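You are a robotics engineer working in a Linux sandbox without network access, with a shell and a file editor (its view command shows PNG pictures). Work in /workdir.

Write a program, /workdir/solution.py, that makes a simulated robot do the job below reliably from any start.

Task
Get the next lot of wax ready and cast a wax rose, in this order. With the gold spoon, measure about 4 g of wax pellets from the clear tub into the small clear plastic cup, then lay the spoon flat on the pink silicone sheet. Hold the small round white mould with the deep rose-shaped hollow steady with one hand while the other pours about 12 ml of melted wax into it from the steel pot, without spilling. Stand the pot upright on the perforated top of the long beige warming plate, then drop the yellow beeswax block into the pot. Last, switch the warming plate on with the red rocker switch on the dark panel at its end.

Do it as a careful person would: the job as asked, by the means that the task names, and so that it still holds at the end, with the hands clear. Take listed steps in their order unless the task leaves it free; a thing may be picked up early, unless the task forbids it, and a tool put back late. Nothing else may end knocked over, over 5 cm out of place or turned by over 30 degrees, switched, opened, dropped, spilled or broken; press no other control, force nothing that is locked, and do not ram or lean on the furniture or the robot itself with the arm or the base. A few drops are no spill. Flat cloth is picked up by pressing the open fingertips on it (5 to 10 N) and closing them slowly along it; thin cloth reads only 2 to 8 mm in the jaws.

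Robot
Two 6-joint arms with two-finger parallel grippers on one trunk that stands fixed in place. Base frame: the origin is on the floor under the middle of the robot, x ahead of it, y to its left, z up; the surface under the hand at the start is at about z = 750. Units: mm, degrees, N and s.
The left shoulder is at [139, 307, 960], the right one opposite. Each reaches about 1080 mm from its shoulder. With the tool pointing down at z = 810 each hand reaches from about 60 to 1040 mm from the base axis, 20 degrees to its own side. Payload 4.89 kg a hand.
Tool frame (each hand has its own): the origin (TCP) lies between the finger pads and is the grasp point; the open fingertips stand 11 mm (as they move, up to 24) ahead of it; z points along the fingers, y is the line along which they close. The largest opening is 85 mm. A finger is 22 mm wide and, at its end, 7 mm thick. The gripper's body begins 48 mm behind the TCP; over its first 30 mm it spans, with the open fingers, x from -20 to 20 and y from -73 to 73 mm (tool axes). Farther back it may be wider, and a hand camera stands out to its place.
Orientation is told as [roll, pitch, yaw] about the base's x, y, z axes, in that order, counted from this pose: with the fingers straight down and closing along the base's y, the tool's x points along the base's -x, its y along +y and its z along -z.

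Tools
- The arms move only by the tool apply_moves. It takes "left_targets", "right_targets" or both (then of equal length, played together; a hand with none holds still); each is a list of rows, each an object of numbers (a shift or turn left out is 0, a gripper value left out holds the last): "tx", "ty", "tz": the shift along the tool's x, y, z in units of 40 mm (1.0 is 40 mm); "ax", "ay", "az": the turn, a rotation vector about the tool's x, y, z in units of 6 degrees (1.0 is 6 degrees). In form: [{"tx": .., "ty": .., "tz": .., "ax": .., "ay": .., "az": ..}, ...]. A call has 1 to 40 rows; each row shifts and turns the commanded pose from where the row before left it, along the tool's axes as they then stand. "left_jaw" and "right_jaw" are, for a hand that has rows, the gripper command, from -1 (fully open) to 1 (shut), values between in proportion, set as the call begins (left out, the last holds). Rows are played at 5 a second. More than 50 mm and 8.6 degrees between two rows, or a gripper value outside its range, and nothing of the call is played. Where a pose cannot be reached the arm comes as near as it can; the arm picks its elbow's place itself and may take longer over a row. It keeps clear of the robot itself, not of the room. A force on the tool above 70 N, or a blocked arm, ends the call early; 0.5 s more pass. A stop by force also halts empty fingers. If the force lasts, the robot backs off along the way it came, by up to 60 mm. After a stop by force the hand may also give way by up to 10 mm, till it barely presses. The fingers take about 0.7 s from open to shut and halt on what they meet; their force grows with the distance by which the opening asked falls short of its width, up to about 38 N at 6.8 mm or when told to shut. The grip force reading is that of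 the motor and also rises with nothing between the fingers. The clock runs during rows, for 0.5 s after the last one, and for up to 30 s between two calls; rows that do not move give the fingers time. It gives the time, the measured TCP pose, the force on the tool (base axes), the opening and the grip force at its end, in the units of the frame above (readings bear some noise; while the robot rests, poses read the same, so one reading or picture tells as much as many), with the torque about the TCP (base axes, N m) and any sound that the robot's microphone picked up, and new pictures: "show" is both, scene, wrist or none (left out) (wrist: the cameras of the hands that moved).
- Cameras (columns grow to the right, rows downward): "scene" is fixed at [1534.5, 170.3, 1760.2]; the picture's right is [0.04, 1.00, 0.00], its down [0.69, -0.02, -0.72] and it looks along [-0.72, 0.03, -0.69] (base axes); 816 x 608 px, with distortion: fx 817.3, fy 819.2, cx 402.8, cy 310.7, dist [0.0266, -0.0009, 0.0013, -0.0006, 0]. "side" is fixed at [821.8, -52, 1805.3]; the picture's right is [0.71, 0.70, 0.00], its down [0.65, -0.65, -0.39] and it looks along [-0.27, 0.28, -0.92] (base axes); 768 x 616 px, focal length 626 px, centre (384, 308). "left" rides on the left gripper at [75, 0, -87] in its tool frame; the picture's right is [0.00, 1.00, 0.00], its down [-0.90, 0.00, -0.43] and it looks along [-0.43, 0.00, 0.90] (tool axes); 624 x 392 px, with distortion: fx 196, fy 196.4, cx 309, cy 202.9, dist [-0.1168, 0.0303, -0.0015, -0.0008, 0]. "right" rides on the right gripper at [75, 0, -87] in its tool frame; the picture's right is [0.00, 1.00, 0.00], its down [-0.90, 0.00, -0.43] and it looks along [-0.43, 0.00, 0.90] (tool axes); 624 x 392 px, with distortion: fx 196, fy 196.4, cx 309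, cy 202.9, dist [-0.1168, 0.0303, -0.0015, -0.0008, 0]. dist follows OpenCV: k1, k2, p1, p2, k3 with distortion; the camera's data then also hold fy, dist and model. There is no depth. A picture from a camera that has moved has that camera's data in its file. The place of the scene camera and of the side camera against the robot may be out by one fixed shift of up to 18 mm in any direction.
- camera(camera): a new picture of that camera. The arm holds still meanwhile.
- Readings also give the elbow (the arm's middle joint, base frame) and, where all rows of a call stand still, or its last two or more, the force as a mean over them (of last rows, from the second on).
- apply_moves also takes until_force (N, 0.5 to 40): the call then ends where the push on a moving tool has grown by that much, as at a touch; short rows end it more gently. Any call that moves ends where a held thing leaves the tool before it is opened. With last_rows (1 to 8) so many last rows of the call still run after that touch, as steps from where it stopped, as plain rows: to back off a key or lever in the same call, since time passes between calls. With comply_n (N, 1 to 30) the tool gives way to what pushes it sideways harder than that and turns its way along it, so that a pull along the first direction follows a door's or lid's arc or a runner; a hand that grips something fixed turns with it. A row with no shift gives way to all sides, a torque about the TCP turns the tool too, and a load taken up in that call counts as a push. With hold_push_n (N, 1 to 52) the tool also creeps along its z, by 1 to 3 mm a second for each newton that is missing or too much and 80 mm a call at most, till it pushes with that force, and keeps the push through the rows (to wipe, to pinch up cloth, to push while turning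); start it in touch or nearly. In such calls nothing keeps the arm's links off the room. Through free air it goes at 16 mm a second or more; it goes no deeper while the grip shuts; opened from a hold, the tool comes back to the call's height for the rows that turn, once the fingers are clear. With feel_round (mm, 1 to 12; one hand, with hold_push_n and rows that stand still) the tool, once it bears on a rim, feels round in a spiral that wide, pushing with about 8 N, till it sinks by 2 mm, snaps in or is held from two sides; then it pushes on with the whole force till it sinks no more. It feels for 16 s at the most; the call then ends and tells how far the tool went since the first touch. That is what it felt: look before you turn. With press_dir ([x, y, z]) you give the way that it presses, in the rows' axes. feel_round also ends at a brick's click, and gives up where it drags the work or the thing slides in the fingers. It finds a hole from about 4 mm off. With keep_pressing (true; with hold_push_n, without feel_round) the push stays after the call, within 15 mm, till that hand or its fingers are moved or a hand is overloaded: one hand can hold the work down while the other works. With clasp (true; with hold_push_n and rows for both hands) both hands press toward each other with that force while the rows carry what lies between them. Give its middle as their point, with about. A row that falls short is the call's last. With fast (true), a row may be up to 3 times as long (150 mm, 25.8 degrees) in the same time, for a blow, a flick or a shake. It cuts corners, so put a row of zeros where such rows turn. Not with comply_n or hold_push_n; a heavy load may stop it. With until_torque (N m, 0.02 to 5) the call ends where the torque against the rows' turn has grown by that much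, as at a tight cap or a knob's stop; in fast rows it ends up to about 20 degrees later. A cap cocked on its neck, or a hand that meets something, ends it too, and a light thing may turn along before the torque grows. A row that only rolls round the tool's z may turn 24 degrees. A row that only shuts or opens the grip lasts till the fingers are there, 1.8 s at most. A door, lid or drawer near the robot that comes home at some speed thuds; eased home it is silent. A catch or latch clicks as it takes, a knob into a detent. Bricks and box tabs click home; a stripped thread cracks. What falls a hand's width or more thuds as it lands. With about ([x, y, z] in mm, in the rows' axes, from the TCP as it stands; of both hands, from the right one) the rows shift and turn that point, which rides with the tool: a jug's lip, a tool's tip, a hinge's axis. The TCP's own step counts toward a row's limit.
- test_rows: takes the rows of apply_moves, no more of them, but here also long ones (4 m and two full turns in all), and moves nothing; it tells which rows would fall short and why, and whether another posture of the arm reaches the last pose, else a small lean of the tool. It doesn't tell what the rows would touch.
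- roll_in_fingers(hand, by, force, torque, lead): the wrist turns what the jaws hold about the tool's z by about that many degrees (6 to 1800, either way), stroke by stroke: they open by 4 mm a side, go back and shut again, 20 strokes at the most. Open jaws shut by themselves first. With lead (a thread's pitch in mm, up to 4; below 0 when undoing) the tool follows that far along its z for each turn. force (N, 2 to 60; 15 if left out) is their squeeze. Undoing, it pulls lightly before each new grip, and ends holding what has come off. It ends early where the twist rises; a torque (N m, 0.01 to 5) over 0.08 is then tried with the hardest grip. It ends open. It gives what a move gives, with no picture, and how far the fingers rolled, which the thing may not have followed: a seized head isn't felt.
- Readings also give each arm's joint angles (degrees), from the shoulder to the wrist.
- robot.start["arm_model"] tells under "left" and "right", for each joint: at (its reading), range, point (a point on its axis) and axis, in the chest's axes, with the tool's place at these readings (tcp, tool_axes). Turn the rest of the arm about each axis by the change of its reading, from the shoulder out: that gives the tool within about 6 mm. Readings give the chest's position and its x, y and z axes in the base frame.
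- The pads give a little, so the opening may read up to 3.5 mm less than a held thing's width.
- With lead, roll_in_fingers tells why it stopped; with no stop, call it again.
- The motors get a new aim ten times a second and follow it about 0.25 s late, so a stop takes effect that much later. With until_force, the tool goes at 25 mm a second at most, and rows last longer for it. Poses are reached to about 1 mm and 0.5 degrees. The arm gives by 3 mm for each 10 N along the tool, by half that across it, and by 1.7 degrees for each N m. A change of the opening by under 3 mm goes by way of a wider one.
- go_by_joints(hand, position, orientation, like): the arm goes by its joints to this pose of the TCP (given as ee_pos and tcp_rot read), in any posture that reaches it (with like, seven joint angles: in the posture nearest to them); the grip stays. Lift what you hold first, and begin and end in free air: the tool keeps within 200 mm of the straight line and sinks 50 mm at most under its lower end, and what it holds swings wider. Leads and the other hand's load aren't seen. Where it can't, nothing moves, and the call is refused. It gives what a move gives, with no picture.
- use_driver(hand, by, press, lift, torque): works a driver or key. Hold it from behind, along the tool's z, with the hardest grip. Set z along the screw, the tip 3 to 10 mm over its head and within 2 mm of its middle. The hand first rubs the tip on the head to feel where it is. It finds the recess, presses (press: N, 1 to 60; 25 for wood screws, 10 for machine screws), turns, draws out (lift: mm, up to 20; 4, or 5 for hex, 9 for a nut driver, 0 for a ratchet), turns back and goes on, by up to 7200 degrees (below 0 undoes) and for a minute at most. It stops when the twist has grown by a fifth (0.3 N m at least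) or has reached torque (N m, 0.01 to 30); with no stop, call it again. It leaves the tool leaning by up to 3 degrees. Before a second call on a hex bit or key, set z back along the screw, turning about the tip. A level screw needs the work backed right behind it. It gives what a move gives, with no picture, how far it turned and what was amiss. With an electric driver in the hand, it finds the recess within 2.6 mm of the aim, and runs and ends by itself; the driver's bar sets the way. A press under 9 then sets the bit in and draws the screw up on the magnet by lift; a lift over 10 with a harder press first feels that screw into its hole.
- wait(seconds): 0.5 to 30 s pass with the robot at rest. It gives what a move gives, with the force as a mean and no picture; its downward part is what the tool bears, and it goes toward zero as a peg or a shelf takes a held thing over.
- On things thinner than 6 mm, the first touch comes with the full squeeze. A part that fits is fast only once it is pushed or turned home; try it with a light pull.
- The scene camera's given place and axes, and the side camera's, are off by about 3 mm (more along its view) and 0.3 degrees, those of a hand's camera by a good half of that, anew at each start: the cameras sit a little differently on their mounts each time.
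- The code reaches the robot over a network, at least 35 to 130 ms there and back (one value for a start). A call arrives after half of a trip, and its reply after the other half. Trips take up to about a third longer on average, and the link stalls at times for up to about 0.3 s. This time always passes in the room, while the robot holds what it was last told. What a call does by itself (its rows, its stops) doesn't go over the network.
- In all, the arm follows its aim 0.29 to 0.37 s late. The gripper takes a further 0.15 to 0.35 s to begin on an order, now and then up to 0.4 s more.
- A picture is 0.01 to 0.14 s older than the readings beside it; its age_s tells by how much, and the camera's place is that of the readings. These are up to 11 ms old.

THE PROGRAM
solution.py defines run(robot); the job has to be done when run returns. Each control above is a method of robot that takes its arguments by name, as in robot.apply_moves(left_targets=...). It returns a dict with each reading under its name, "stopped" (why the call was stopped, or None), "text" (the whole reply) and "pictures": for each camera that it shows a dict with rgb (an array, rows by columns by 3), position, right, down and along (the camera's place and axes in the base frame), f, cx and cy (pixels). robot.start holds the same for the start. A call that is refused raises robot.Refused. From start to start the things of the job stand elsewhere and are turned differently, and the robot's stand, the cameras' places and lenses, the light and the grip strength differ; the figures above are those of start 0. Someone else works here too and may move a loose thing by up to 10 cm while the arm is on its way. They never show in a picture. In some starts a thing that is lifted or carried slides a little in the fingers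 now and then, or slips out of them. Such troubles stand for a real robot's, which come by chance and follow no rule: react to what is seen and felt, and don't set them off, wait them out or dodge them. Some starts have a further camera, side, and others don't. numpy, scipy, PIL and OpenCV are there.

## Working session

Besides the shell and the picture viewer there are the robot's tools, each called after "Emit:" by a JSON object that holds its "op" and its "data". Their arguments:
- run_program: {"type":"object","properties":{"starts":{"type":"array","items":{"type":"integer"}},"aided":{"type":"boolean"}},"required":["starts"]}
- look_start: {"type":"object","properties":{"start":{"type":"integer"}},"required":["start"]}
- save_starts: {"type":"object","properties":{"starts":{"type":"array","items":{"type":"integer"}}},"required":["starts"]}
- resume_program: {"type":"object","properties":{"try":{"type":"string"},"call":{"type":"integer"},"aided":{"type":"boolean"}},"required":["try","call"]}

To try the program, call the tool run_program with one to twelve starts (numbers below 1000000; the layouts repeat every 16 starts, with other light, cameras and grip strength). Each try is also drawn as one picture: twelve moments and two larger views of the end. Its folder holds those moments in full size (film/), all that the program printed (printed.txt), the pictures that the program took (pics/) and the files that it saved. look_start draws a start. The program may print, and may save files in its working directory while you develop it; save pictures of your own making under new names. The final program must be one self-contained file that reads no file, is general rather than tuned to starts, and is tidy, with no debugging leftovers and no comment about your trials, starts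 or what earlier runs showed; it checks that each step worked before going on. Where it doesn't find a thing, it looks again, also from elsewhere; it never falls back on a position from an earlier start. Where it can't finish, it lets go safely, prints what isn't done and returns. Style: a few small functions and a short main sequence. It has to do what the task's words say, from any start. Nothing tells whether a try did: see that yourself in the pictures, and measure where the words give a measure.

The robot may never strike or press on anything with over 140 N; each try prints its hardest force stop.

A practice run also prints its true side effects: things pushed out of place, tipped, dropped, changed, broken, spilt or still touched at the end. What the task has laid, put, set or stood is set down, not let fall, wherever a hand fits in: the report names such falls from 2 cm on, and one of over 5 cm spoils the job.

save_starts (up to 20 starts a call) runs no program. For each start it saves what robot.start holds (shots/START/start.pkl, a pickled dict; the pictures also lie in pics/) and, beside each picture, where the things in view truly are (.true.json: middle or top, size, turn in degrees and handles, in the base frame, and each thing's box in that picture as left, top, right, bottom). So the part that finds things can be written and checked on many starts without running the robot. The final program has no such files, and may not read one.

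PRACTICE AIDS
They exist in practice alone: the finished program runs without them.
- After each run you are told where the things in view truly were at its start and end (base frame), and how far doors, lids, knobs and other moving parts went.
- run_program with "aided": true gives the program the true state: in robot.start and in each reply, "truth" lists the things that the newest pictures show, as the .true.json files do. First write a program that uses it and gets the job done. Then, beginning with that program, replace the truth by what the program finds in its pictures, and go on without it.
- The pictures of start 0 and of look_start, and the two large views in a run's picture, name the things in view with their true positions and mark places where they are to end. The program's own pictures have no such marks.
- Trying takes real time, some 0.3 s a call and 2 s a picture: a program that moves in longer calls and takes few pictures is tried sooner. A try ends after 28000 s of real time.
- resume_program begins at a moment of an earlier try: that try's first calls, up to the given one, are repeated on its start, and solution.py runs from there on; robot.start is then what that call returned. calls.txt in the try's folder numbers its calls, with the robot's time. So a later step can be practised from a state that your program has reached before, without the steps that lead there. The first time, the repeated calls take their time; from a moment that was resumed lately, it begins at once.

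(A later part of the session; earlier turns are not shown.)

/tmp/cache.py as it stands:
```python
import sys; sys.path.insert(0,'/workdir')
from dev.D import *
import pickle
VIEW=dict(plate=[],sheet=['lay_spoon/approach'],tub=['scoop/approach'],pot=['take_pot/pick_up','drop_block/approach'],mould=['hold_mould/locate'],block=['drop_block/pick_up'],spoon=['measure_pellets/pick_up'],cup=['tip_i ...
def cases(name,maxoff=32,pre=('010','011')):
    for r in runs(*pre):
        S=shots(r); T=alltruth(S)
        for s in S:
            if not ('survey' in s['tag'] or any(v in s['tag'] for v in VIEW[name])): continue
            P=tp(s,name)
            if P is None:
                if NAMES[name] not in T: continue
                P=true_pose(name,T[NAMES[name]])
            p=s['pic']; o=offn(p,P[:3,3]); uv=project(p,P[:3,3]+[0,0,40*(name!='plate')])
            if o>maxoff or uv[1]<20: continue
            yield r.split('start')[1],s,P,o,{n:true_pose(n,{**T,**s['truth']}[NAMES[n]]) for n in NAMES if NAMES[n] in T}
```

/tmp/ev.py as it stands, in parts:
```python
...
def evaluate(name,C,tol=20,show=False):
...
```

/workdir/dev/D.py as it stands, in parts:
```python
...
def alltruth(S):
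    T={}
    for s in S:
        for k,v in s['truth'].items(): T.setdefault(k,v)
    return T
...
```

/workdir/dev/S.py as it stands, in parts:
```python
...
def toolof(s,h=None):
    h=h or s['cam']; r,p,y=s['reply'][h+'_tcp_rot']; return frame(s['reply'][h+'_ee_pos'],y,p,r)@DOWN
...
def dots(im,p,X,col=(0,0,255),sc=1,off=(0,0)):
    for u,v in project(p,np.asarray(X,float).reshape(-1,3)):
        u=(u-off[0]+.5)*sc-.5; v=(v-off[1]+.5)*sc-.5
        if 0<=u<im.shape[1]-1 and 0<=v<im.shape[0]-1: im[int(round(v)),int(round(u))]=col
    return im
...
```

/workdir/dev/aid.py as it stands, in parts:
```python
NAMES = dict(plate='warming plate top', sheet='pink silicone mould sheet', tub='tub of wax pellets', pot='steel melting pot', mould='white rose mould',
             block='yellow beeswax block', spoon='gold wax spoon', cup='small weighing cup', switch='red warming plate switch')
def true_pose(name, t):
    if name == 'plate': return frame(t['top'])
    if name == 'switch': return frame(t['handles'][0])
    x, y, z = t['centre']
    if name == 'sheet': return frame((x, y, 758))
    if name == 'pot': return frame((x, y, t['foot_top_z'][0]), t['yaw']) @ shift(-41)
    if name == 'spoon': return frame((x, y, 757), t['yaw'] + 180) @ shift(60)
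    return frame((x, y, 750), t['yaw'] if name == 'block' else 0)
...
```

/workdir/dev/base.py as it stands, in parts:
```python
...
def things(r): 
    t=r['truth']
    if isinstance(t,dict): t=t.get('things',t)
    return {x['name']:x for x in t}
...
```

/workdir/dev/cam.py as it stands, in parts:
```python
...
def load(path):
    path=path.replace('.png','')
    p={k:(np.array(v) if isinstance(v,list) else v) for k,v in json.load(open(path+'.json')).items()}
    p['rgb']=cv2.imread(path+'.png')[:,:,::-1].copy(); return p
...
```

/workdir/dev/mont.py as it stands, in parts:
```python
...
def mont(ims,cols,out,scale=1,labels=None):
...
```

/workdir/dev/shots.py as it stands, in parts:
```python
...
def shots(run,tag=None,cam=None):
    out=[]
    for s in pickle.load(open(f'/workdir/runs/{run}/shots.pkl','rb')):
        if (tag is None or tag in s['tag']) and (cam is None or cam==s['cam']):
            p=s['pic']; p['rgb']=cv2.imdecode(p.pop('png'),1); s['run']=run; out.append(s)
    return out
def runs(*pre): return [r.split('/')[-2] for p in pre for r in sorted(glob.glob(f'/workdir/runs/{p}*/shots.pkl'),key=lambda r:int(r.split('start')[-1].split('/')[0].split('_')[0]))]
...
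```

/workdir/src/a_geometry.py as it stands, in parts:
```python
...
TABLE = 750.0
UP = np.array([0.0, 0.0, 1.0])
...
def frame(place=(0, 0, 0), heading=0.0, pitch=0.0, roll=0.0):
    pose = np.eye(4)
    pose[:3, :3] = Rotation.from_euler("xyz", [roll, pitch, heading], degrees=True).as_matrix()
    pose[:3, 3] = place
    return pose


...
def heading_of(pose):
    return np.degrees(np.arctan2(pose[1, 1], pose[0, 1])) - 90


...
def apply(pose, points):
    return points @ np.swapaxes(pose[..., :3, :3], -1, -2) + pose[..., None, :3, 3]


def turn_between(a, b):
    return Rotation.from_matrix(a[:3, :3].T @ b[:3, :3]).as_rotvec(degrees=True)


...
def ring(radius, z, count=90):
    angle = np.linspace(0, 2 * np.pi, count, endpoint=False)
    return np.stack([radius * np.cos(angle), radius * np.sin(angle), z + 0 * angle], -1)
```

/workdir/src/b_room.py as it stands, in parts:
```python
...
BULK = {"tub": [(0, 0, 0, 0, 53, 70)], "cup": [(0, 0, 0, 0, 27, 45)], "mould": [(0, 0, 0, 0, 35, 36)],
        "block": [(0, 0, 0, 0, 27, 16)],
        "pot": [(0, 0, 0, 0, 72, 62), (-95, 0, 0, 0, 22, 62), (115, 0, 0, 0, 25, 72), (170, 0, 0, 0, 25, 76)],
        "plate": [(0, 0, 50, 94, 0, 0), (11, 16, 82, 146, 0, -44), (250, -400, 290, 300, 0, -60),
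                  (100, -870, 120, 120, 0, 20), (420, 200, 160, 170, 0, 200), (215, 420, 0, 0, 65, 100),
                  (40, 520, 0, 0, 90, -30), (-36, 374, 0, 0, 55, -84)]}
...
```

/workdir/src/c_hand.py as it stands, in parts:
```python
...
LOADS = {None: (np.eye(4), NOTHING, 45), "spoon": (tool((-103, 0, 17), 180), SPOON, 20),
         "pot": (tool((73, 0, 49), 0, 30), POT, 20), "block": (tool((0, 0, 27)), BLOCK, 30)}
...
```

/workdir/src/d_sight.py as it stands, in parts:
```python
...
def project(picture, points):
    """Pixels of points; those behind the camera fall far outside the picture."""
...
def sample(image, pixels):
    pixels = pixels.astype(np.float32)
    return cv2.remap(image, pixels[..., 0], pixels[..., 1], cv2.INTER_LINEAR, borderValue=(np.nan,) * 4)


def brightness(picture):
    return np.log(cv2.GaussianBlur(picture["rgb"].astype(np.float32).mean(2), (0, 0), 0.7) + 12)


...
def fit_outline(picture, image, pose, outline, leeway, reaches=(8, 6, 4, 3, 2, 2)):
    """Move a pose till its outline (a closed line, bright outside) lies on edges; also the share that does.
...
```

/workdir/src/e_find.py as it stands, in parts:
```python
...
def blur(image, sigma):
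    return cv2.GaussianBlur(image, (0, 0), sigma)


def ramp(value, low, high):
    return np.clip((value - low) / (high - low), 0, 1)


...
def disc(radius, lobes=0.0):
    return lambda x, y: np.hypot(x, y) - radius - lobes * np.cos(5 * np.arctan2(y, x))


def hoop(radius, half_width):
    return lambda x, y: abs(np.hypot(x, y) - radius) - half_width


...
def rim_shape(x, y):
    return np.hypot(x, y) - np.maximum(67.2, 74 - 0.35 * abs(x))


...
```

View /tmp/a.png

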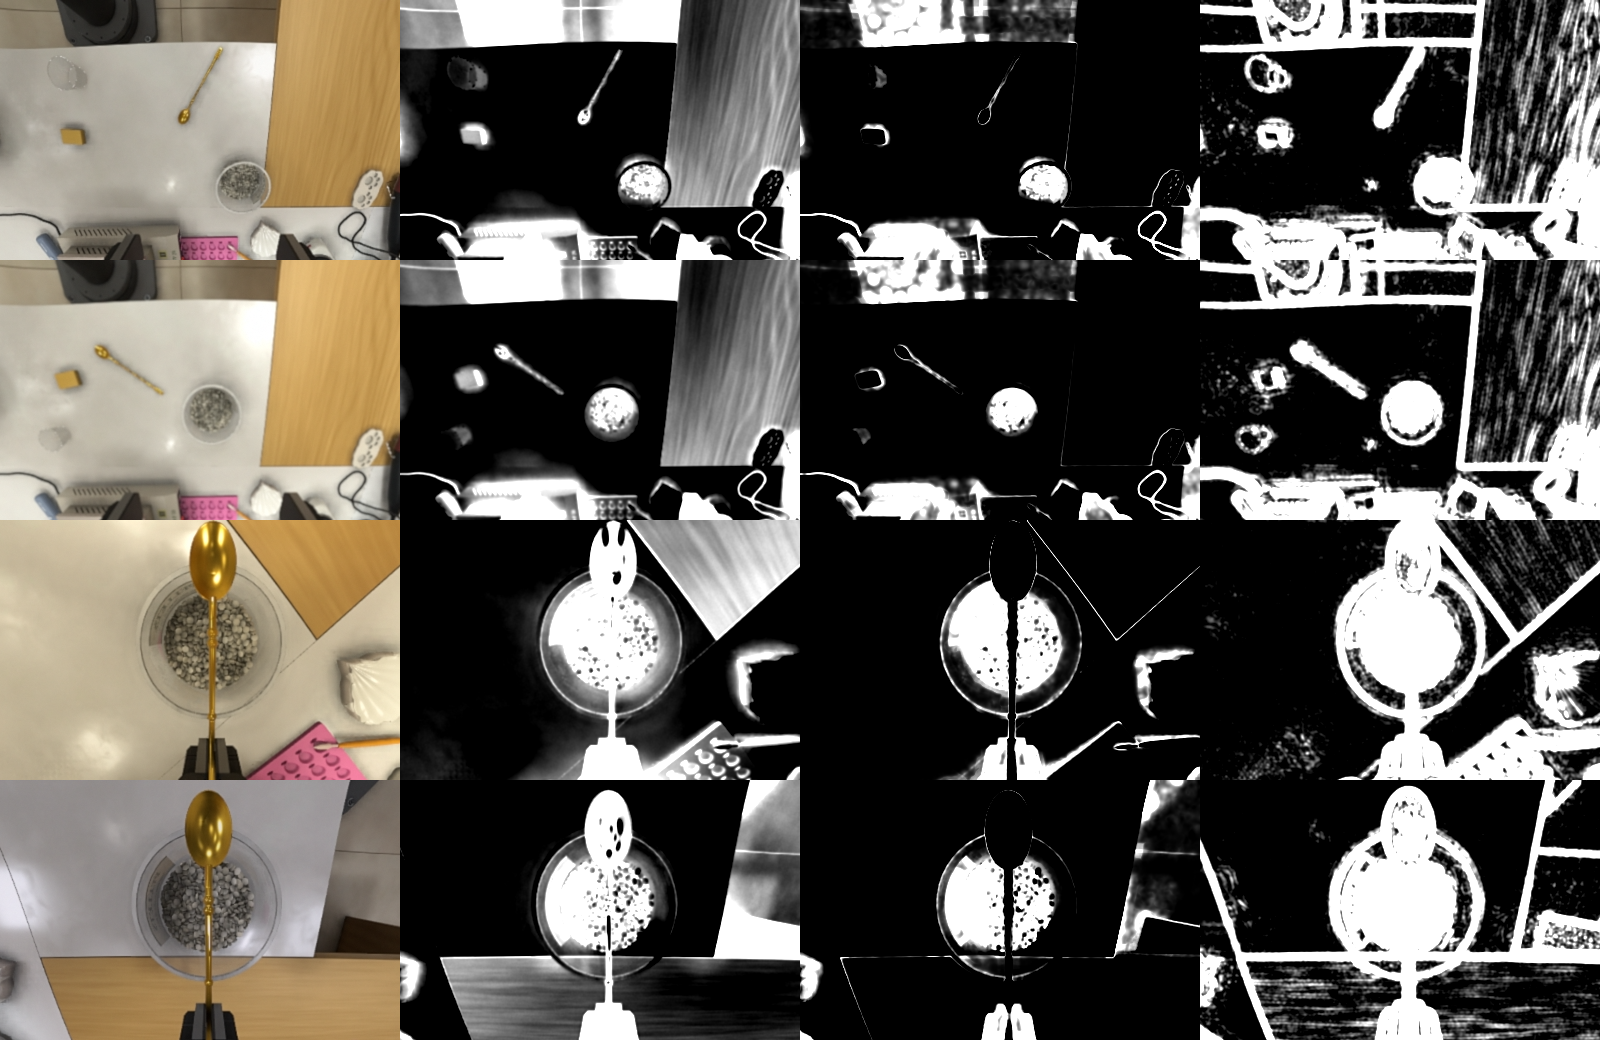

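```bash
cd /workdir; cat > /tmp/e2.py <<'E'
__name__='x'; exec(open('/tmp/ev.py').read())
q0=qualities
def qualities(p):
    if 'qualities' in p: return p['qualities']
    q=q0(p); colours=np.log(blur(p['rgb'].astype(np.float32),.7)+12); light=colours.mean(2); detail=light-blur(light,1.5)
    bench = colours[:240].reshape(-1, 3); red, green, blue = cv2.split(colours - np.median(bench[bench[:, 2] > np.percentile(bench[:, 2], 60)], 0))
    shade=-(red+green+blue)/3; plain=1-ramp(abs(green-blue),.15,.3)
    mn=np.sqrt(cv2.cornerMinEigenVal(detail,5).clip(0))
    q['g4']=ramp(mn,.002,.008)*ramp(shade,.15,.35)*plain*ramp(-shade,-1.3,-1); q['g5']=ramp(shade,.2,.4)*plain*ramp(-shade,-1.3,-1)
    q['y2']=ramp(green-blue,.15,.55); q['brown']=ramp(red-blue,.03,.15)*q['dark']; q['d2']=ramp(shade,.15,.35)
    q['line']=ramp(abs(detail),.004,.03); q['edge']=ramp(np.hypot(*np.gradient(light)),.01,.04);q['l2']=ramp(blur(abs(detail),.7),.003,.02)
    return q
import dev.S as M; M.qualities=qualities
if sys.argv[1]=='a':
    C=list(cases('tub',27))
    for k in('g4','g5'):
        LOOKS['tub']=(70,[0],[(disc(43),27,k,25)]); print(k); evaluate('tub',C)
        for kk in ('line','edge'):
          LOOKS['tub']=(70,[0],[(disc(43),27,k,25),(hoop(50,3),70,kk,5)]); evaluate('tub',C)
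    LOOKS['block']=(38, range(0, 180, 10), [(box(22.5, 15), 16, "y2", 8)]); evaluate('block',cases('block'))
    LOOKS['block']=(38, range(0, 180, 10), [(box(23.5, 16), 10, "y2", 8)]); evaluate('block',cases('block'))
    LOOKS['spoon']=(148, range(0, 360, 3), [(spoon_shape, -2, "y2", 8)]); evaluate('spoon',cases('spoon'))
else:
    C=[c for c in cases('pot',25)]
    rim=lambda x,y:abs(rim_shape(x,y)+1)-2.5
    for a,b,c in(('brown','edge','edge'),('brown','line','line'),('dark','edge','edge'),('brown','l2','l2')):
        print(a,b,c);LOOKS['pot']=(200,range(0,360,4),[(rim_shape,61.5,a,12),(rim,61.5,b,5),(wires_shape,68,c,10)]); evaluate('pot',C)
E
python3 /tmp/e2.py b > /tmp/o1 & python3 /tmp/e2.py a; wait; cat /tmp/o1
```

```text
g4
tub measure_p t 0.44/0.57 fine 0.44/0.57 | f 0.34/0.38 tub | wins 24/24 | e mean [-1.5  2.2  0. ] sd [8.5 8.3 0. ] max [15.3 17.8  0. ]
tub s         t 0.54/0.69 fine 0.54/0.70 | f 0.43/0.55 pot | wins 23/23 | e mean [-0.8 -0.2  0. ] sd [6.9 6.7 0. ] max [21.2 22.2  0. ]
tub measure_p t 0.41/0.43 fine 0.42/0.45 | f 0.13/0.18 tub | wins 24/24 | e mean [-0.2  1.4  0. ] sd [1.6 1.5 0. ] max [3.4 3.8 0. ]
tub s         t 0.31/0.37 fine 0.32/0.39 | f 0.17/0.23 pot | wins 23/23 | e mean [-1.4 -1.5  0. ] sd [2.  2.3 0. ] max [5.6 8.5 0. ]
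tub measure_p t 0.40/0.44 fine 0.41/0.46 | f 0.13/0.17 tub | wins 24/24 | e mean [-0.1  1.6  0. ] sd [1.8 1.1 0. ] max [3.4 3.1 0. ]
tub s         t 0.33/0.44 fine 0.33/0.45 | f 0.17/0.23 pot | wins 23/23 | e mean [-0.2 -0.6  0. ] sd [1.4 2.1 0. ] max [2.8 3.9 0. ]
g5
tub measure_p t 0.40/0.59 fine 0.41/0.59 | f 0.35/0.42 tub | wins 24/24 | e mean [3.  3.6 0. ] sd [9.1 9.8 0. ] max [16.  25.1  0. ]
tub s         t 0.56/0.70 fine 0.56/0.70 | f 0.51/0.57 tub | wins 23/23 | e mean [-0.9  0.1  0. ] sd [7.9 6.9 0. ] max [19.7 22.2  0. ]
tub measure_p t 0.37/0.42 fine 0.38/0.43 | f 0.16/0.24 tub | wins 24/24 | e mean [-0.2  1.4  0. ] sd [1.5 1.5 0. ] max [3.4 3.8 0. ]
tub s         t 0.31/0.38 fine 0.32/0.39 | f 0.20/0.22 pot | wins 23/23 | e mean [-1.8 -1.7  0. ] sd [3.1 2.4 0. ] max [12.5  8.5  0. ]
tub measure_p t 0.37/0.43 fine 0.38/0.44 | f 0.16/0.22 tub | wins 24/24 | e mean [-0.   1.6  0. ] sd [1.8 1.2 0. ] max [3.4 3.1 0. ]
tub s         t 0.32/0.43 fine 0.33/0.45 | f 0.20/0.24 block | wins 23/23 | e mean [-0.2 -0.6  0. ] sd [1.4 2.1 0. ] max [2.8 3.9 0. ]
block drop_bloc t 0.87/0.88 fine 0.88/0.89 | f 0.36/0.40 cup | wins 4/4 | e mean [-0.1 -0.9 -0.3] sd [0.5 0.5 0.3] max [0.9 1.5 0.5]
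block s         t 0.79/0.82 fine 0.80/0.84 | f 0.32/0.37 spoon | wins 29/29 | e mean [-0.8 -1.2  0.1] sd [1.9 2.9 0.8] max [5.  6.4 1.5]
block drop_bloc t 0.85/0.86 fine 0.86/0.87 | f 0.36/0.40 cup | wins 4/4 | e mean [ 1.1  1.  -0.3] sd [0.9 1.5 0.3] max [2.4 1.9 0.5]
block s         t 0.77/0.80 fine 0.79/0.83 | f 0.30/0.35 spoon | wins 29/29 | e mean [-1.5 -0.7  0.3] sd [2.  1.8 0.9] max [5.9 3.3 2. ]
spoon measure_p t 0.57/0.61 fine 0.74/0.80 | f 0.37/0.38 spoon | wins 6/6 | e mean [-0.2  1.  -0. ] sd [2.4 0.9 0.4] max [3.8 2.3 0.5]
spoon s         t 0.38/0.47 fine 0.42/0.54 | f 0.32/0.36 block | wins 30/30 | e mean [-1.  -0.2 -0.2] sd [1.6 1.4 0.6] max [3.7 4.2 1.5]
brown edge edge
pot cast_rose t 0.21/0.32 fine 0.33/0.50 | f 0.09/0.13 pot | wins 18/18 | e mean [-0.8  1.   0.1] sd [2.2 2.  0.3] max [8.2 4.5 1. ]
pot drop_bloc t 0.17/0.20 fine 0.22/0.25 | f 0.13/0.13 block | wins 4/4 | e mean [ 0.5  1.3 16.2] sd [  1.7   2.4 126.8] max [  3.2   5.1 176. ]
pot s         t 0.25/0.30 fine 0.33/0.39 | f 0.15/0.17 block | wins 21/21 | e mean [-1.1 -0.1  0. ] sd [2.1 1.6 0.3] max [4.2 3.8 1. ]
brown line line
pot cast_rose t 0.28/0.35 fine 0.39/0.49 | f 0.10/0.13 pot | wins 18/18 | e mean [-0.6  0.9  0.1] sd [2.2 1.8 0.4] max [8.2 4.5 1. ]
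pot drop_bloc t 0.20/0.22 fine 0.25/0.26 | f 0.13/0.15 block | wins 4/4 | e mean [ 0.9  1.5 43.5] sd [  1.6   2.7 143.1] max [  3.2   5.7 174. ]
pot s         t 0.20/0.27 fine 0.25/0.33 | f 0.13/0.16 block | wins 21/21 | e mean [-2.3  0.1  0.1] sd [2.6 2.2 0.7] max [5.9 5.1 1. ]
dark edge edge
pot cast_rose t 0.20/0.31 fine 0.31/0.47 | f 0.14/0.17 cup | wins 18/18 | e mean [-0.8  1.   0.1] sd [2.2 2.  0.3] max [8.2 4.5 1. ]
pot drop_bloc t 0.18/0.21 fine 0.23/0.26 | f 0.12/0.12 block | wins 4/4 | e mean [ 0.5  1.3 16.2] sd [  1.7   2.4 126.8] max [  3.2   5.1 176. ]
pot s         t 0.24/0.30 fine 0.33/0.40 | f 0.15/0.17 block | wins 21/21 | e mean [-1.1 -0.1  0. ] sd [2.1 1.6 0.3] max [4.2 3.8 1. ]
brown l2 l2
pot cast_rose t 0.30/0.37 fine 0.43/0.51 | f 0.10/0.14 pot | wins 18/18 | e mean [-0.1  1.  -0.1] sd [1.6 1.9 0.6] max [3.3 4.5 1. ]
pot drop_bloc t 0.21/0.23 fine 0.27/0.28 | f 0.13/0.14 block | wins 4/4 | e mean [ 1.2  1.3 43.5] sd [  1.5   2.5 143.1] max [  3.2   5.1 174. ]
pot s         t 0.25/0.32 fine 0.30/0.37 | f 0.14/0.17 cup | wins 21/21 | e mean [-2.3  0.1  0.1] sd [2.3 1.7 0.6] max [6.2 3.8 1. ]
```

```bash
cd /workdir; cat src/e_find.py | sed -n 1,100p | wc -l; cat > src/e_find.py <<'E'

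# ---------------------------------------------------------------- finding things
# A thing is a few flat shapes, each at its own height and each standing out from its margin in some quality.
# A shape gives the distance to its edge, negative inside.

def blur(image, sigma):
    return cv2.GaussianBlur(image, (0, 0), sigma)


def ramp(value, low, high):
    return np.clip((value - low) / (high - low), 0, 1)


def qualities(picture):
    """For each pixel, from 0 to 1, how dark, how yellow and so on it is beside the white table."""
    if "qualities" not in picture:
        colours = np.log(blur(picture["rgb"].astype(np.float32), 0.7) + 12)
        bench = colours[:240].reshape(-1, 3)
        red, green, blue = cv2.split(colours - np.median(bench[bench[:, 2] > np.percentile(bench[:, 2], 60)], 0))
        shade = -(red + green + blue) / 3
        detail = shade - blur(shade, 1.5)
        grey = ramp(shade, 0.15, 0.35) * ramp(shade, 1.3, 1) * ramp(abs(green - blue), 0.3, 0.15)
        picture["qualities"] = {
            "dark": ramp(shade, 0.1, 0.5), "brown": ramp(shade, 0.1, 0.5) * ramp(red - blue, 0.03, 0.15),
            "yellow": ramp(green - blue, 0.15, 0.55), "pink": ramp(blue - green, 0.1, 0.25) * ramp(red - green, 0.2, 0.5),
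            "red": ramp(red - green, 0.3, 0.6) * ramp(red - blue, 0.3, 0.5), "dots": ramp(detail, 0, 0.04),
            "edge": ramp(np.hypot(*np.gradient(shade)), 0.01, 0.04),
            "grainy": grey * ramp(np.sqrt(cv2.cornerMinEigenVal(detail, 5).clip(0)), 0.002, 0.008)}
    return picture["qualities"]


def disc(radius, lobes=0.0):
    return lambda x, y: np.hypot(x, y) - radius - lobes * np.cos(5 * np.arctan2(y, x))


def box(half_x, half_y):
    return lambda x, y: np.maximum(abs(x) - half_x, abs(y) - half_y)


def border(shape, half_width):
    return lambda x, y: abs(shape(x, y) + 1) - half_width


def spoon_shape(x, y):
    return np.minimum(np.hypot(x / 1.48, y) - 10.5, box(62, np.where(x < -118, 4, 2.2))(x + 75, y))


def rim_shape(x, y):
    return np.hypot(x, y) - np.maximum(67.2, 74 - 0.35 * abs(x))


def wires_shape(x, y):
    return box(55, 3)(x - 132, abs(y) - np.interp(x, (70, 190), (16, 11)))


def holes_shape(x, y):
    return disc(2)(x - 13 * np.clip(np.round(x / 13), -2, 2), y - 13.5 * np.clip(np.round(y / 13.5), -5, 5))


# name: (the least score, how far it extends, its headings, [(shape, height over its frame, quality, margin)])
LOOKS = {"plate": (0.35, 85, range(-12, 13, 3), [(holes_shape, 0, "dots", 14)]),
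         "sheet": (0.55, 160, range(-45, 46, 3), [(box(108, 79), 0, "pink", 20)]),
         "tub": (0.28, 70, [0], [(disc(43), 27, "grainy", 25), (border(disc(51), 3), 70, "edge", 5)]),
         "pot": (0.27, 200, range(0, 360, 4), [(rim_shape, 61.5, "brown", 12), (border(rim_shape, 2.5), 61.5, "edge", 5),
                                               (wires_shape, 68, "edge", 10)]),
         "mould": (0.62, 36, range(0, 72, 12), [(disc(24.5, 2), 36, "dark", 6)]),
         "block": (0.62, 38, range(0, 180, 10), [(box(22.5, 15), 16, "yellow", 8)]),
         "spoon": (0.4, 148, range(0, 360, 3), [(spoon_shape, -2, "yellow", 8)]),
         "cup": (0.5, 30, [0], None)}
LEVELS = {"plate": 109, "sheet": 8, "spoon": 7}


def plan_points(count, scale):
    steps = scale * np.arange(-count, count + 1)
    return np.stack(np.meshgrid(steps, steps, 0), -1)[:, :, 0]


def shape_scores(picture, name, places, scale, headings):
    """How well a thing's shapes stand out, for each heading at each place of a grid."""
    _, extent, _, layers = LOOKS[name]
    inner, outer = int(extent / scale), len(places) // 2
    stencil, points = plan_points(inner, scale), plan_points(inner + outer, scale) + places[outer, outer]
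    smoothing = 0.4 * scale * picture["f"] / (picture["position"][2] - places[0, 0, 2])
    scores = np.ones((len(headings), *places.shape[:2]))
    for shape, height, quality, margin in layers:
        plan = np.nan_to_num(sample(blur(qualities(picture)[quality], smoothing), project(picture, points + height * UP)))
        for score, heading in zip(scores, headings):
            edge = shape(*np.moveaxis(apply(frame(heading=-heading), stencil)[..., :2], -1, 0))
            inside, around = ramp(edge, scale / 2, -scale / 2), ramp(edge - margin, scale / 2, -scale / 2)
            kernel = inside / inside.sum() - (around - inside) / (around - inside).sum()
            score *= cv2.matchTemplate(plan, kernel.astype(np.float32), cv2.TM_CCORR).clip(0) ** (1 / len(layers))
    return scores


def cup_scores(picture, places):
    """The clear cup shows only as a slight, sharp step in brightness all round its rim, with plain table outside."""
    image = blur(cv2.morphologyEx(brightness(picture), cv2.MORPH_OPEN, np.ones((3, 3))), 0.5)
    step, votes = (picture["position"][2] - TABLE - 45) / 110, []
    for outward in ring(1, 0, 32):
        inside, outside, beyond = (sample(image, project(picture, places + (27 + k * step) * outward + 45 * UP)) for k in (-1, 1, 3))
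        votes.append(ramp(outside - inside - 2.5 * abs(beyond - outside), 0, 0.018) * (outside - inside < 0.15))
    return np.nan_to_num(votes).mean(0)[None]


def match(picture, name, centre, half, scale, headings, allowed=lambda places: 1):
    places = plan_points(int(half / scale), scale) + centre
    scores = cup_scores(picture, places) if name == "cup" else shape_scores(picture, name, places, scale, headings)
    scores *= allowed(places)
    turn, row, column = np.unravel_index(scores.argmax(), scores.shape)
    return scores.max(), frame(places[row, column], headings[turn])


def refine(picture, name, pose, half=8):
    headings = LOOKS[name][2]
    scale = (picture["position"][2] - pose[2, 3]) / 300
    turns = np.linspace(-1, 1, 9) * headings[1 % len(headings)] - np.linspace(-1, 1, 9) * headings[0]
    return match(picture, name, pose[:3, 3], half, scale, heading_of(pose) + np.unique(turns))


def find(name, pictures, things):
    """The pose of a thing in the picture that shows it best, or None. Loose things lie this side of the plate."""
    def allowed(places):
        free = (places[..., 0] > 270) & (places[..., 1] < 680)
        if name not in ("plate", "sheet"):
            free &= places[..., 0] < things["plate"][0, 3] - 60
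        for other in {"pot", "tub", "mould"} & set(things) - {name, }:
            free &= norm(places - things[other][:3, 3], axis=-1) > BULK[other][0][4]
        return free

    least, extent, headings, _ = LOOKS[name]
    found = []
    for picture in pictures:
        centre = np.array([*picture["position"][:2], TABLE + LEVELS.get(name, 0)])
        height = picture["position"][2] - centre[2]
        _, pose = match(picture, name, centre, 0.8 * height, max(height / 170, extent / 50), headings, allowed)
        found.append(refine(picture, name, pose, 15 if name == "plate" else 8))
    score, pose = max(found, key=lambda fit: fit[0])
    return pose if score > least else None
E
cat > /tmp/ev2.py <<'E'
exec(open('/tmp/cache.py').read())
import time, dev.S as M
last=[]
_r=M.refine
def ref(*a):
    x=_r(*a); last.append(x[0]); return x
M.refine=ref
def err(name,P,Q):
    if Q is None: return [np.nan]*3
    per={'block':180}.get(name,360); return [*(Q-P)[:2,3],(heading_of(inv(P)@Q)+per/2)%per-per/2 if name not in('mould','cup','tub') else 0]
R={}
for r in runs(*sys.argv[2:]):
    S=shots(r); T=alltruth(S); pics=[s['pic'] for s in S if 'survey' in s['tag']]; things={}; t0=time.time()
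    if sys.argv[1]=='s':
      for n in ("plate", "sheet", "tub", "pot", "mould", "block", "spoon", "cup"):
        last.clear(); Q=find(n,pics,things); P=true_pose(n,T[NAMES[n]]); things[n]=P if Q is None else Q; e=err(n,P,Q); R.setdefault(n,[]).append([max(last),*e])
        if not norm(e[:2])<14: print(r,n,np.round(last,2).tolist(),e)
    else:
      for s in S:
        for n,v in VIEW.items():
            if any(x in s['tag'] for x in v) and 'drop_block/approach' not in s['tag']:
                last.clear(); Q=find(n,[s['pic']],{k:true_pose(k,T[NAMES[k]]) for k in('plate','tub','mould') if not(k=='mould' and n=='block')}); P=tp(s,n); e=err(n,P,Q); R.setdefault(n,[]).append([max(last),*e])
                if not norm(e[:2])<6: print(r,n,np.round(last,2).tolist(),e)
print('time',time.time()-t0)
for n,Z in R.items():
    Z=np.array(Z); print(n,len(Z),'score %.2f %.2f'%(Z[:,0].min(),np.median(Z[:,0])),'mean',np.nanmean(Z[:,1:],0),'sd',np.nanstd(Z[:,1:],0),'max',np.nanmax(abs(Z[:,1:]),0))
E
python3 /tmp/ev2.py c 010 011 > /tmp/o1 2>&1 & python3 /tmp/ev2.py s 010 011; wait; cat /tmp/o1
```

```text
92
011_start4 cup [0.5299999713897705, 0.3700000047683716, 0.5099999904632568, 0.5099999904632568, 0.36000001430511475] [np.float64(-198.10352941176467), np.float64(18.06705882352935), 0]
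time 12.042121410369873
plate 18 score 0.62 0.71 mean [-6.6 -4.1  2.2] sd [1.5 1.2 0. ] max [8.9 6.9 2.2]
sheet 18 score 0.84 0.87 mean [-1.4  0.1  0.8] sd [1.7 1.8 0. ] max [3.9 3.5 0.8]
tub 18 score 0.36 0.47 mean [-0.6 -0.2  0. ] sd [1.4 1.8 0. ] max [3.2 4.2 0. ]
pot 18 score 0.35 0.41 mean [-1.5  0.6 -0.1] sd [1.8 2.9 0.5] max [4.4 7.5 1. ]
mould 18 score 0.78 0.85 mean [-1.4 -0.3  0. ] sd [1.8 1.8 0. ] max [5.7 4.3 0. ]
block 18 score 0.82 0.84 mean [ 0.1 -0.1  0.2] sd [1.7 2.3 0.9] max [4.5 6.8 2. ]
spoon 18 score 0.43 0.60 mean [-0.9 -0.4 -0.2] sd [2.1 1.9 0.8] max [5.6 4.6 1.7]
cup 18 score 0.53 0.73 mean [-11.8   0.2   0. ] sd [45.3  4.9  0. ] max [198.1  18.1   0. ]
011_start12 pot [0.46] [np.float64(-8.23920251361477), np.float64(2.8749140686426777), np.float64(0.0)]
time 2.143023729324341
spoon 6 score 0.73 0.80 mean [-0.3  0.9 -0.2] sd [2.8 0.9 0.4] max [4.9 2.  0.5]
tub 24 score 0.41 0.46 mean [0.1 1.7 0. ] sd [1.8 1.2 0. ] max [2.9 3.6 0. ]
cup 24 score 0.57 0.75 mean [0.2 1.2 0. ] sd [1.1 1.1 0. ] max [2.5 3.  0. ]
sheet 6 score 0.76 0.84 mean [-0.9  0.8  1. ] sd [2.2 1.1 0.4] max [3.6 2.1 1.5]
pot 18 score 0.33 0.50 mean [-0.8  0.9  0.1] sd [2.3 2.  0.3] max [8.2 4.2 1. ]
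mould 18 score 0.79 0.84 mean [0.7 0.1 0. ] sd [1.3 1.4 0. ] max [3.6 3.5 0. ]
block 4 score 0.89 0.90 mean [ 0.1 -0.8 -0.3] sd [0.5 0.6 0.3] max [0.8 1.7 0.5]
```

```bash
cd /workdir; python3 - <<'E'
s=open('src/e_find.py').read()
s=s.replace('''        for other in {"pot", "tub", "mould"} & set(things) - {name, }:
            free &= norm(places - things[other][:3, 3], axis=-1) > BULK[other][0][4]
''','''        for other in {"pot", "tub", "mould", "block"} & set(things) - {name}:
            free &= norm(places - things[other][:3, 3], axis=-1) > BULK[other][0][4]
''').replace('''    headings = LOOKS[name][2]
    scale = (picture["position"][2] - pose[2, 3]) / 300
    turns = np.linspace(-1, 1, 9) * headings[1 % len(headings)] - np.linspace(-1, 1, 9) * headings[0]
    return match(picture, name, pose[:3, 3], half, scale, heading_of(pose) + np.unique(turns))
''','''    turns = np.unique(np.linspace(-1, 1, 9) * np.ptp(LOOKS[name][2][:2]))
    return match(picture, name, pose[:3, 3], half, (picture["position"][2] - pose[2, 3]) / 300, heading_of(pose) + turns)
''')
open('src/e_find.py','w').write(s)
E
python3 - <<'E'
import sys; sys.path.insert(0,'/workdir')
from dev.D import *
ims=[];L=[]
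for r in runs('010'):
    S=shots(r,'measure_pellets')
    out=[]
    for s in S[1::5]:
        t=s['truth'].get(NAMES['spoon']); 
        if t: out.append('%s t%s'%((inv(toolof(s))@[*t['centre'],1])[:3],t['tilt']))
    print(r,s['reply']['left_gripper_width'],s['reply']['left_grip_force'],*out)
    for s in S:
        if 'spoonful' in s['tag'] and 'scoop' in s['tag']: ims.append(bgr(s,(270,0,350,110))); L.append(len(ims)-1)
mont(ims,11,'/tmp/a.png',1.8,L)
E
cat runs/011_start12/log.txt | sed -n '12,40p' | cut -c1-220
```

```text
010_start0 4.4 34.4 [42.9 -0.4 21.7] t2 [42.2 -0.3 22.2] t2 [42.9  0.1 21.7] t3 [42.6  0.2 22.2] t3 [41.7 -0.4 21.5] t4 [41.3 -0.  21.8] t4
010_start1 4.4 20.6 [43.4 -0.4 21.2] t2 [44.2 -0.3 20.3] t3 [44.1  0.4 21.1] t3 [44.4  0.4 20.6] t4 [44.3  0.3 20.1] t4 [43.9  0.3 20.9] t4
010_start2 4.4 18.8 [42.7  0.1 21.2] t2 [42.6  0.1 21.2] t3 [42.9  0.4 21.1] t3 [43.4  0.2 21.7] t3 [42.8  0.5 21.2] t3 [42.9 -0.4 22.2] t3
010_start3 4.1 38.5 [42.8 -0.5 21.1] t2 [41.8 -0.  22.6] t5 [42.4 -0.1 20.8] t7 [42.5 -0.3 16.5] t7 [42.7 -0.3 16.4] t9 [42.4  0.5 15.8] t11
010_start9 4.2 19.4 [43.1  0.3 21.8] t2 [43.  -0.2 21.5] t1 [42.1  0.  23. ] t2 [42.3  0.2 23.6] t5 [42.7 -0.4 21.4] t4 [42.9  0.4 22.1] t9
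010_start14 4.4 29.9 [44.4  0.  20.5] t8 [43.7 -0.  21.9] t7 [43.3 -0.  21.4] t8 [43.8 -0.5 19.8] t7 [43.6  0.1 18.3] t6 [43.5 -0.7 18.2] t6
12 23.3 cast_rose/take_pot/park/travel l 13 [480.6, 420.3, 1080.3] [0.0, 0.0, 0.0] F [0.3, -0.3, 0.3] w 85.1 0.0 
13 27.1 cast_rose/take_pot/pick_up/approach/travel r 15 [557.9, -72.0, 858.9] [-0.2, 30.3, -21.1] F [0.3, -0.6, -0.5] w 52.2 0.1 
14 28.1 cast_rose/take_pot/pick_up/approach/locate/look r 1 [558.0, -72.1, 859.1] [-0.1, 30.2, -21.1] F [-0.2, 1.0, 0.2] w 52.2 0.0 
15 29.7 cast_rose/take_pot/pick_up r 4 [536.4, -63.3, 821.4] [0.0, 29.8, -21.0] F [-0.4, -0.6, -0.3] w 52.2 0.0 
16 31.6 cast_rose/take_pot/pick_up r 3 [524.9, -58.8, 799.2] [0.0, 29.8, -21.0] F [-0.6, 0.0, -0.5] w 52.2 0.0 
17 34.0 cast_rose/take_pot/pick_up r 6 [525.0, -58.8, 799.1] [0.1, 29.8, -21.0] F [-0.3, -0.6, 0.0] w 36.6 22.6 
18 35.8 cast_rose/take_pot/pick_up r 5 [525.8, -58.8, 843.9] [-0.2, 29.8, -21.1] F [0.1, -0.1, -1.6] w 36.6 22.9 
19 36.8 cast_rose/take_pot/check_pot_grip/check_pot_grip/look r 1 [525.8, -58.8, 843.9] [-0.2, 29.8, -21.1] F [-0.4, -0.1, -2.1] w 36.6 22.2 
POTGRIP 0.81 [0.18, -0.93, 63.09] [-0.13, -3.0, -0.1]
20 38.1 cast_rose/take_pot r 2 [527.5, -59.7, 837.7] [0.1, 33.0, -20.9] F [0.1, -0.3, -1.4] w 36.6 22.3 
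21 45.5 cast_rose/hold_mould/travel r 30 [396.1, -456.9, 838.0] [0.1, 33.2, -59.7] F [-0.4, -0.7, -0.2] w 35.3 22.5 
22 51.4 cast_rose/hold_mould/travel l 25 [517.0, -285.9, 851.0] [0.5, 62.3, 45.4] F [0.2, -0.4, -0.4] w 85.1 0.1 
23 52.4 cast_rose/hold_mould/locate/look l 1 [517.4, -285.7, 851.2] [0.3, 62.3, 45.2] F [0.1, 0.2, 0.2] w 85.1 0.0 
24 54.0 cast_rose/hold_mould l 4 [511.5, -290.7, 804.4] [-0.1, 62.1, 44.8] F [0.1, -0.1, -0.4] w 85.1 0.1 
25 57.1 cast_rose/hold_mould l 6 [476.2, -325.4, 775.4] [-0.3, 62.0, 44.6] F [0.1, -0.2, -0.2] w 85.1 0.0 
26 60.0 cast_rose/hold_mould l 7 [476.2, -325.5, 775.6] [-0.4, 62.0, 44.5] F [-1.2, 0.1, -0.3] w 65.0 13.5 
PLAN 30 1
27 61.0 cast_rose/fill_mould/look l 1 [476.2, -325.5, 775.6] [-0.4, 62.0, 44.5] F [-0.4, -0.2, 0.3] w 65.0 13.7 
28 62.0 cast_rose/fill_mould/pour_once/check_pot_grip/check_pot_grip/look r 1 [396.0, -456.7, 837.6] [0.1, 33.2, -59.7] F [0.1, -0.9, -0.7] w 35.3 22.6 
POTGRIP 0.28 [0.18, -0.93, 63.09] [-0.13, -3.0, -0.1]
29 65.3 cast_rose/fill_mould/pour_once r 16 [421.5, -442.0, 846.8] [-31.4, 29.0, -76.2] F [-0.1, 1.1, -0.8] w 0.1 18.8 ['stopped in row 13 (right hand): the held thing left the tool; the commanded pose is now the measure
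Traceback (most recent call last):
  File "solution.py", line 710, in run
    try: real_run(PROXY)
         ~~~~~~~~^^^^^^^
  File "solution.py", line 760, in real_run
    if POUR: cast_rose(job)
             ~~~~~~~~~^^^^^
  File "solution.py", line 612, in cast_rose
```

View /tmp/a.png

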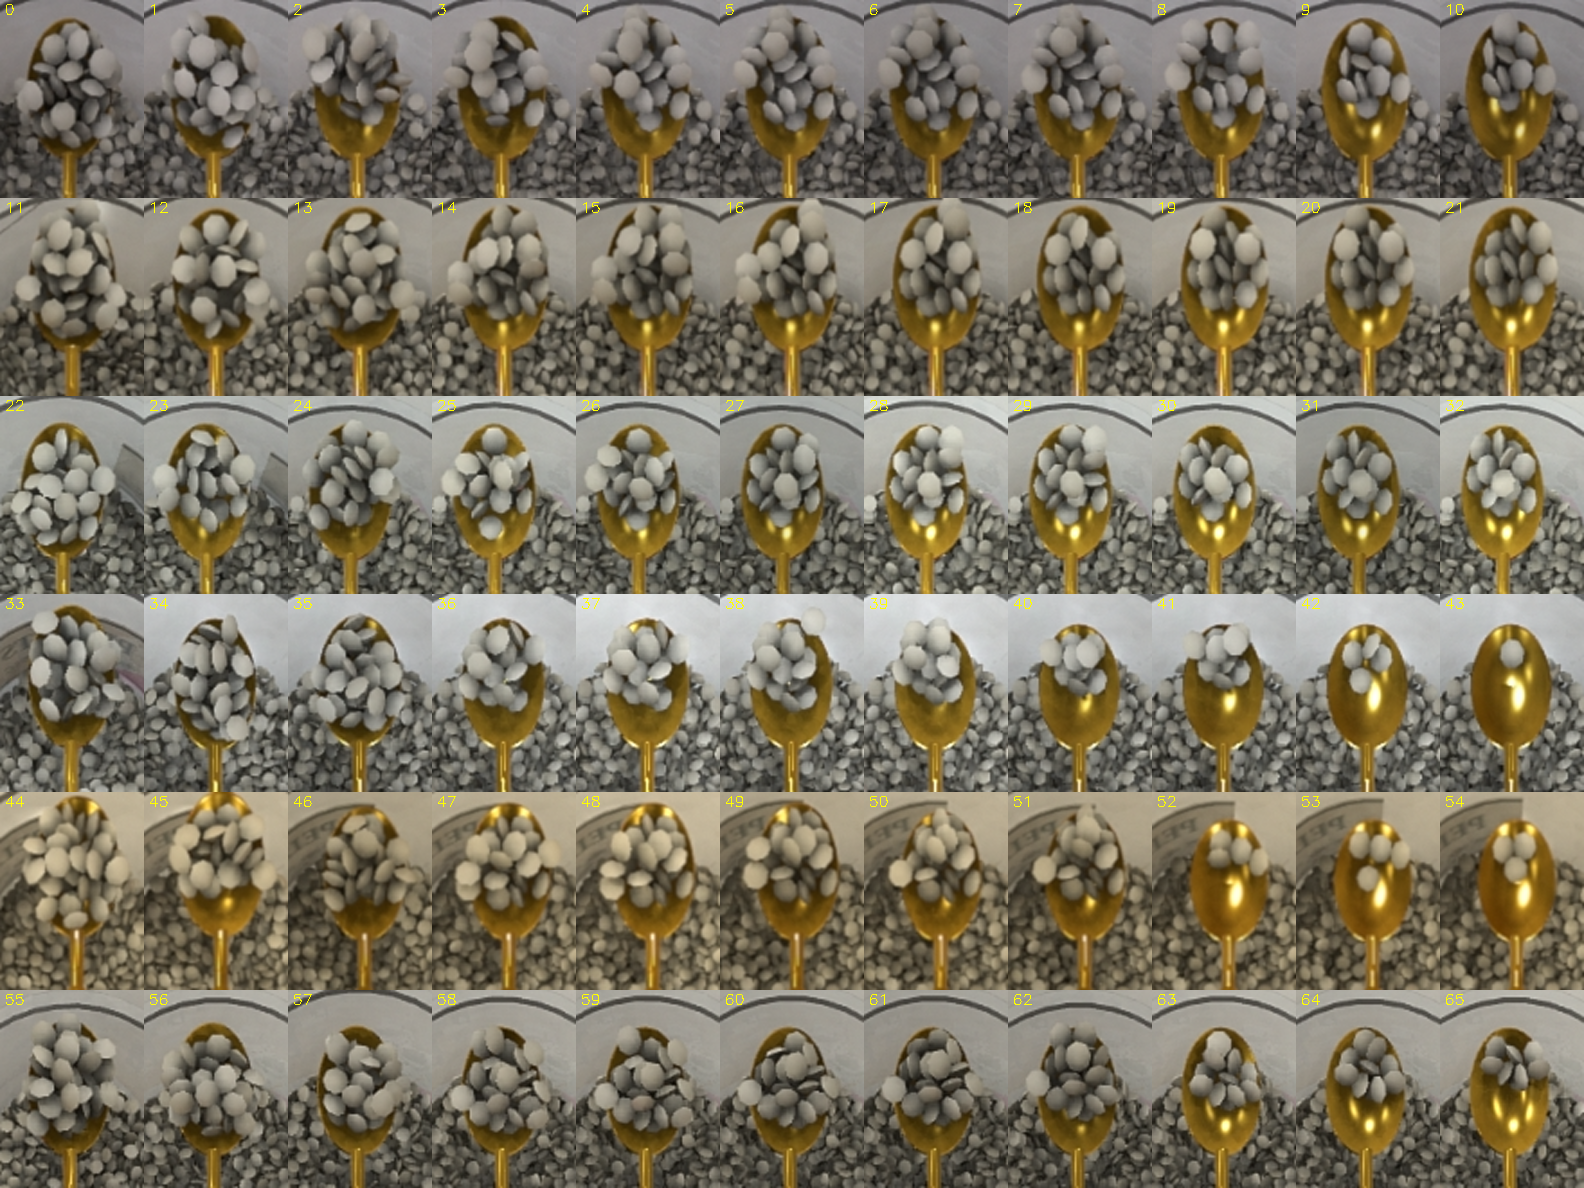

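```bash
cd /workdir; cat > /tmp/s1.py <<'E'
import sys; sys.path.insert(0,'/workdir')
from dev.D import *
def spoon_outline():
    x=np.concatenate([15.5*np.cos(np.linspace(0,2.95,50)),np.linspace(-17,-70,18)]); y=np.concatenate([10.5*np.sin(np.linspace(0,2.95,50)),np.full(18,1.7)])
    return np.stack([np.r_[x,x[:0:-1]],np.r_[y,-y[:0:-1]],np.zeros(2*len(x)-1)],-1)
def gold(p):
    c=np.log(blur(p['rgb'].astype(np.float32),.6)+12); return ramp(c[...,0]-c[...,2],.3,1.3)
if __name__=='__main__':
  ims=[];L=[]
  for r in runs('010'):
    S=shots(r,'measure_pellets')[1:]; grip=LOADS['spoon'][0]; out=[]
    for k,s in enumerate(S):
        p=s['pic']; T=toolof(s)
        P,share=fit_outline(p,-.5*gold(p),T@inv(grip),spoon_outline(),[3,2,2,1,1.5,1])
        G=inv(T)@P; t=s['truth'][NAMES['spoon']]
        if 'scoop/approach' in s['tag'] or k==len(S)-1:
            print(r[4:],k,'%.2f'%share,G[:3,3],turn_between(inv(LOADS['spoon'][0]),G),'centre',(G@[-60,0,-3.5,1])[:3],'true',(inv(T)@[*t['centre'],1])[:3],t['tilt'])
        if k in(0,1,5,6,11,len(S)-1):
            im=cv2.resize(bgr(s,(270,0,350,130)),None,fx=2,fy=2,interpolation=cv2.INTER_CUBIC); ims.append(dots(im,p,apply(P,spoon_outline()),sc=2,off=(270,0))); L.append('%.2f'%share)
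        if share>.6: grip=inv(G)
  mont(ims,9,'/tmp/a.png',1,L)
E
python3 /tmp/s1.py; ls runs/009_start132; python3 - <<'E'
import pickle
import glob
for f in glob.glob('/workdir/runs/009_start132/*.pkl'):
    d=pickle.load(open(f,'rb')); print(f,type(d),len(d)); x=d[0] if isinstance(d,list) else d; print(type(x), x.keys() if hasattr(x,'keys') else [type(i) for i in x])
E
```

```text
start0 0 0.94 [100.6   0.1  18.7] [ 0.  -0.7 -0. ] centre [40.7  0.  22.9] true [42.9 -0.4 21.7] 2
start0 5 0.96 [101.2   0.2  19.6] [ 0.1 -1.3 -0.2] centre [41.3  0.1 24.5] true [42.2 -0.3 22.2] 2
start0 10 0.94 [101.    0.3  17.2] [ 0.2 -2.5 -0.1] centre [41.2  0.2 23.2] true [42.9  0.1 21.7] 3
start0 15 0.94 [101.1   0.3  18.3] [ 0.3 -3.  -0.2] centre [41.4  0.1 25. ] true [42.6  0.2 22.2] 3
start0 26 0.91 [101.1   0.7  18.2] [ 0.4 -5.5 -0.3] centre [41.7  0.3 27.5] true [41.2  0.3 21.2] 4
start1 0 0.92 [103.    0.3  18.4] [-0.  -0.5  0.2] centre [43.1  0.5 22.5] true [43.4 -0.4 21.2] 2
start1 5 0.92 [102.8  -0.5  17.3] [-0.1 -1.4  0.1] centre [42.9 -0.4 22.3] true [44.2 -0.3 20.3] 3
start1 10 0.88 [103.   -0.1  18.1] [-0.2 -3.1  0.1] centre [43.3  0.  24.8] true [44.1  0.4 21.1] 3
start1 15 0.95 [103.1   0.1  17.5] [-0.4 -4.7 -0.1] centre [43.6  0.  25.9] true [44.4  0.4 20.6] 4
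start1 26 0.96 [103.2  -0.1  18.2] [-0.4 -6.1 -0.4] centre [43.9 -0.5 28. ] true [44.  -0.3 21. ] 4
start2 0 0.91 [99.7 -2.5 21.8] [0.  0.3 0.1] centre [39.6 -2.4 25. ] true [42.7  0.1 21.2] 2
start2 5 0.89 [99.8 -2.4 21.3] [ 0.  -1.1  0. ] centre [39.9 -2.4 26. ] true [42.6  0.1 21.2] 3
start2 10 0.91 [99.9 -3.1 22. ] [-0.2 -3.1  0.1] centre [40.2 -3.  28.6] true [42.9  0.4 21.1] 3
start2 15 0.95 [100.3  -2.7  22.5] [-0.2 -3.8  0. ] centre [40.6 -2.7 30. ] true [43.4  0.2 21.7] 3
start2 26 0.99 [100.1  -3.   24.1] [-0.2 -6.4 -0.1] centre [40.9 -3.1 34.3] true [43.3 -0.1 21.8] 3
start3 0 0.93 [103.    1.2  17.5] [ 0.  -0.9 -0.1] centre [43.1  1.  21.9] true [42.8 -0.5 21.1] 2
start3 5 0.91 [103.9  -0.9  30.3] [ 0.1 -0.2 -0. ] centre [43.9 -1.  34. ] true [41.8 -0.  22.6] 5
start3 10 0.91 [103.2  -0.5  31.6] [ 0.1 -0.5 -0.1] centre [43.2 -0.5 35.6] true [42.4 -0.1 20.8] 7
start3 15 0.93 [104.2  -0.6  26.6] [ 0.1 -0.9 -0. ] centre [44.3 -0.7 31. ] true [42.5 -0.3 16.5] 7
start3 26 0.87 [103.5  -0.8  31.5] [ 0.2 -0.5 -0.1] centre [43.5 -0.9 35.5] true [41.9 -0.  16.3] 11
start9 0 0.97 [103.9   1.8  18.5] [-0.1 -1.   0. ] centre [44.   1.8 23.1] true [43.1  0.3 21.8] 2
start9 5 0.92 [104.2   2.   20.4] [-0.2 -1.8  0. ] centre [44.3  2.  25.9] true [43.  -0.2 21.5] 1
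start9 10 0.87 [103.7   1.9  26.1] [-0.2 -2.   0.1] centre [43.8  2.  31.7] true [42.1  0.  23. ] 2
start9 15 0.84 [103.    1.8  29.4] [-0.2 -1.9  0. ] centre [43.1  1.8 34.9] true [42.3  0.2 23.6] 5
start9 26 0.79 [103.7   2.   34.3] [-0.2 -4.4  0. ] centre [44.1  2.  42.3] true [43.  -0.1 22.9] 8
start14 0 0.92 [99.2 -0.2 20.2] [ 0.1 -0.4  0.5] centre [39.2  0.3 24.1] true [44.4  0.  20.5] 8
start14 5 0.93 [99.3  0.5 24.9] [ 0.2 -0.4  0.5] centre [39.3  1.  28.8] true [43.7 -0.  21.9] 7
start14 10 0.92 [99.1  0.2 29.8] [ 0.4 -0.1  0.4] centre [39.1  0.6 33.5] true [43.3 -0.  21.4] 8
start14 15 0.87 [99.7  0.1 28.3] [0.7 0.4 0.3] centre [39.7  0.4 31.4] true [43.8 -0.5 19.8] 7
start14 26 0.95 [100.2   0.4  26.1] [1.2 0.4 0.2] centre [40.1  0.5 29.2] true [43.8 -0.6 18.4] 6
calls.txt
film
film.png
pics
printed.txt
shots.pkl
solution.py
/workdir/runs/009_start132/shots.pkl <class 'list'> 13
<class 'tuple'> [<class 'str'>, <class 'dict'>, <class 'dict'>]
```

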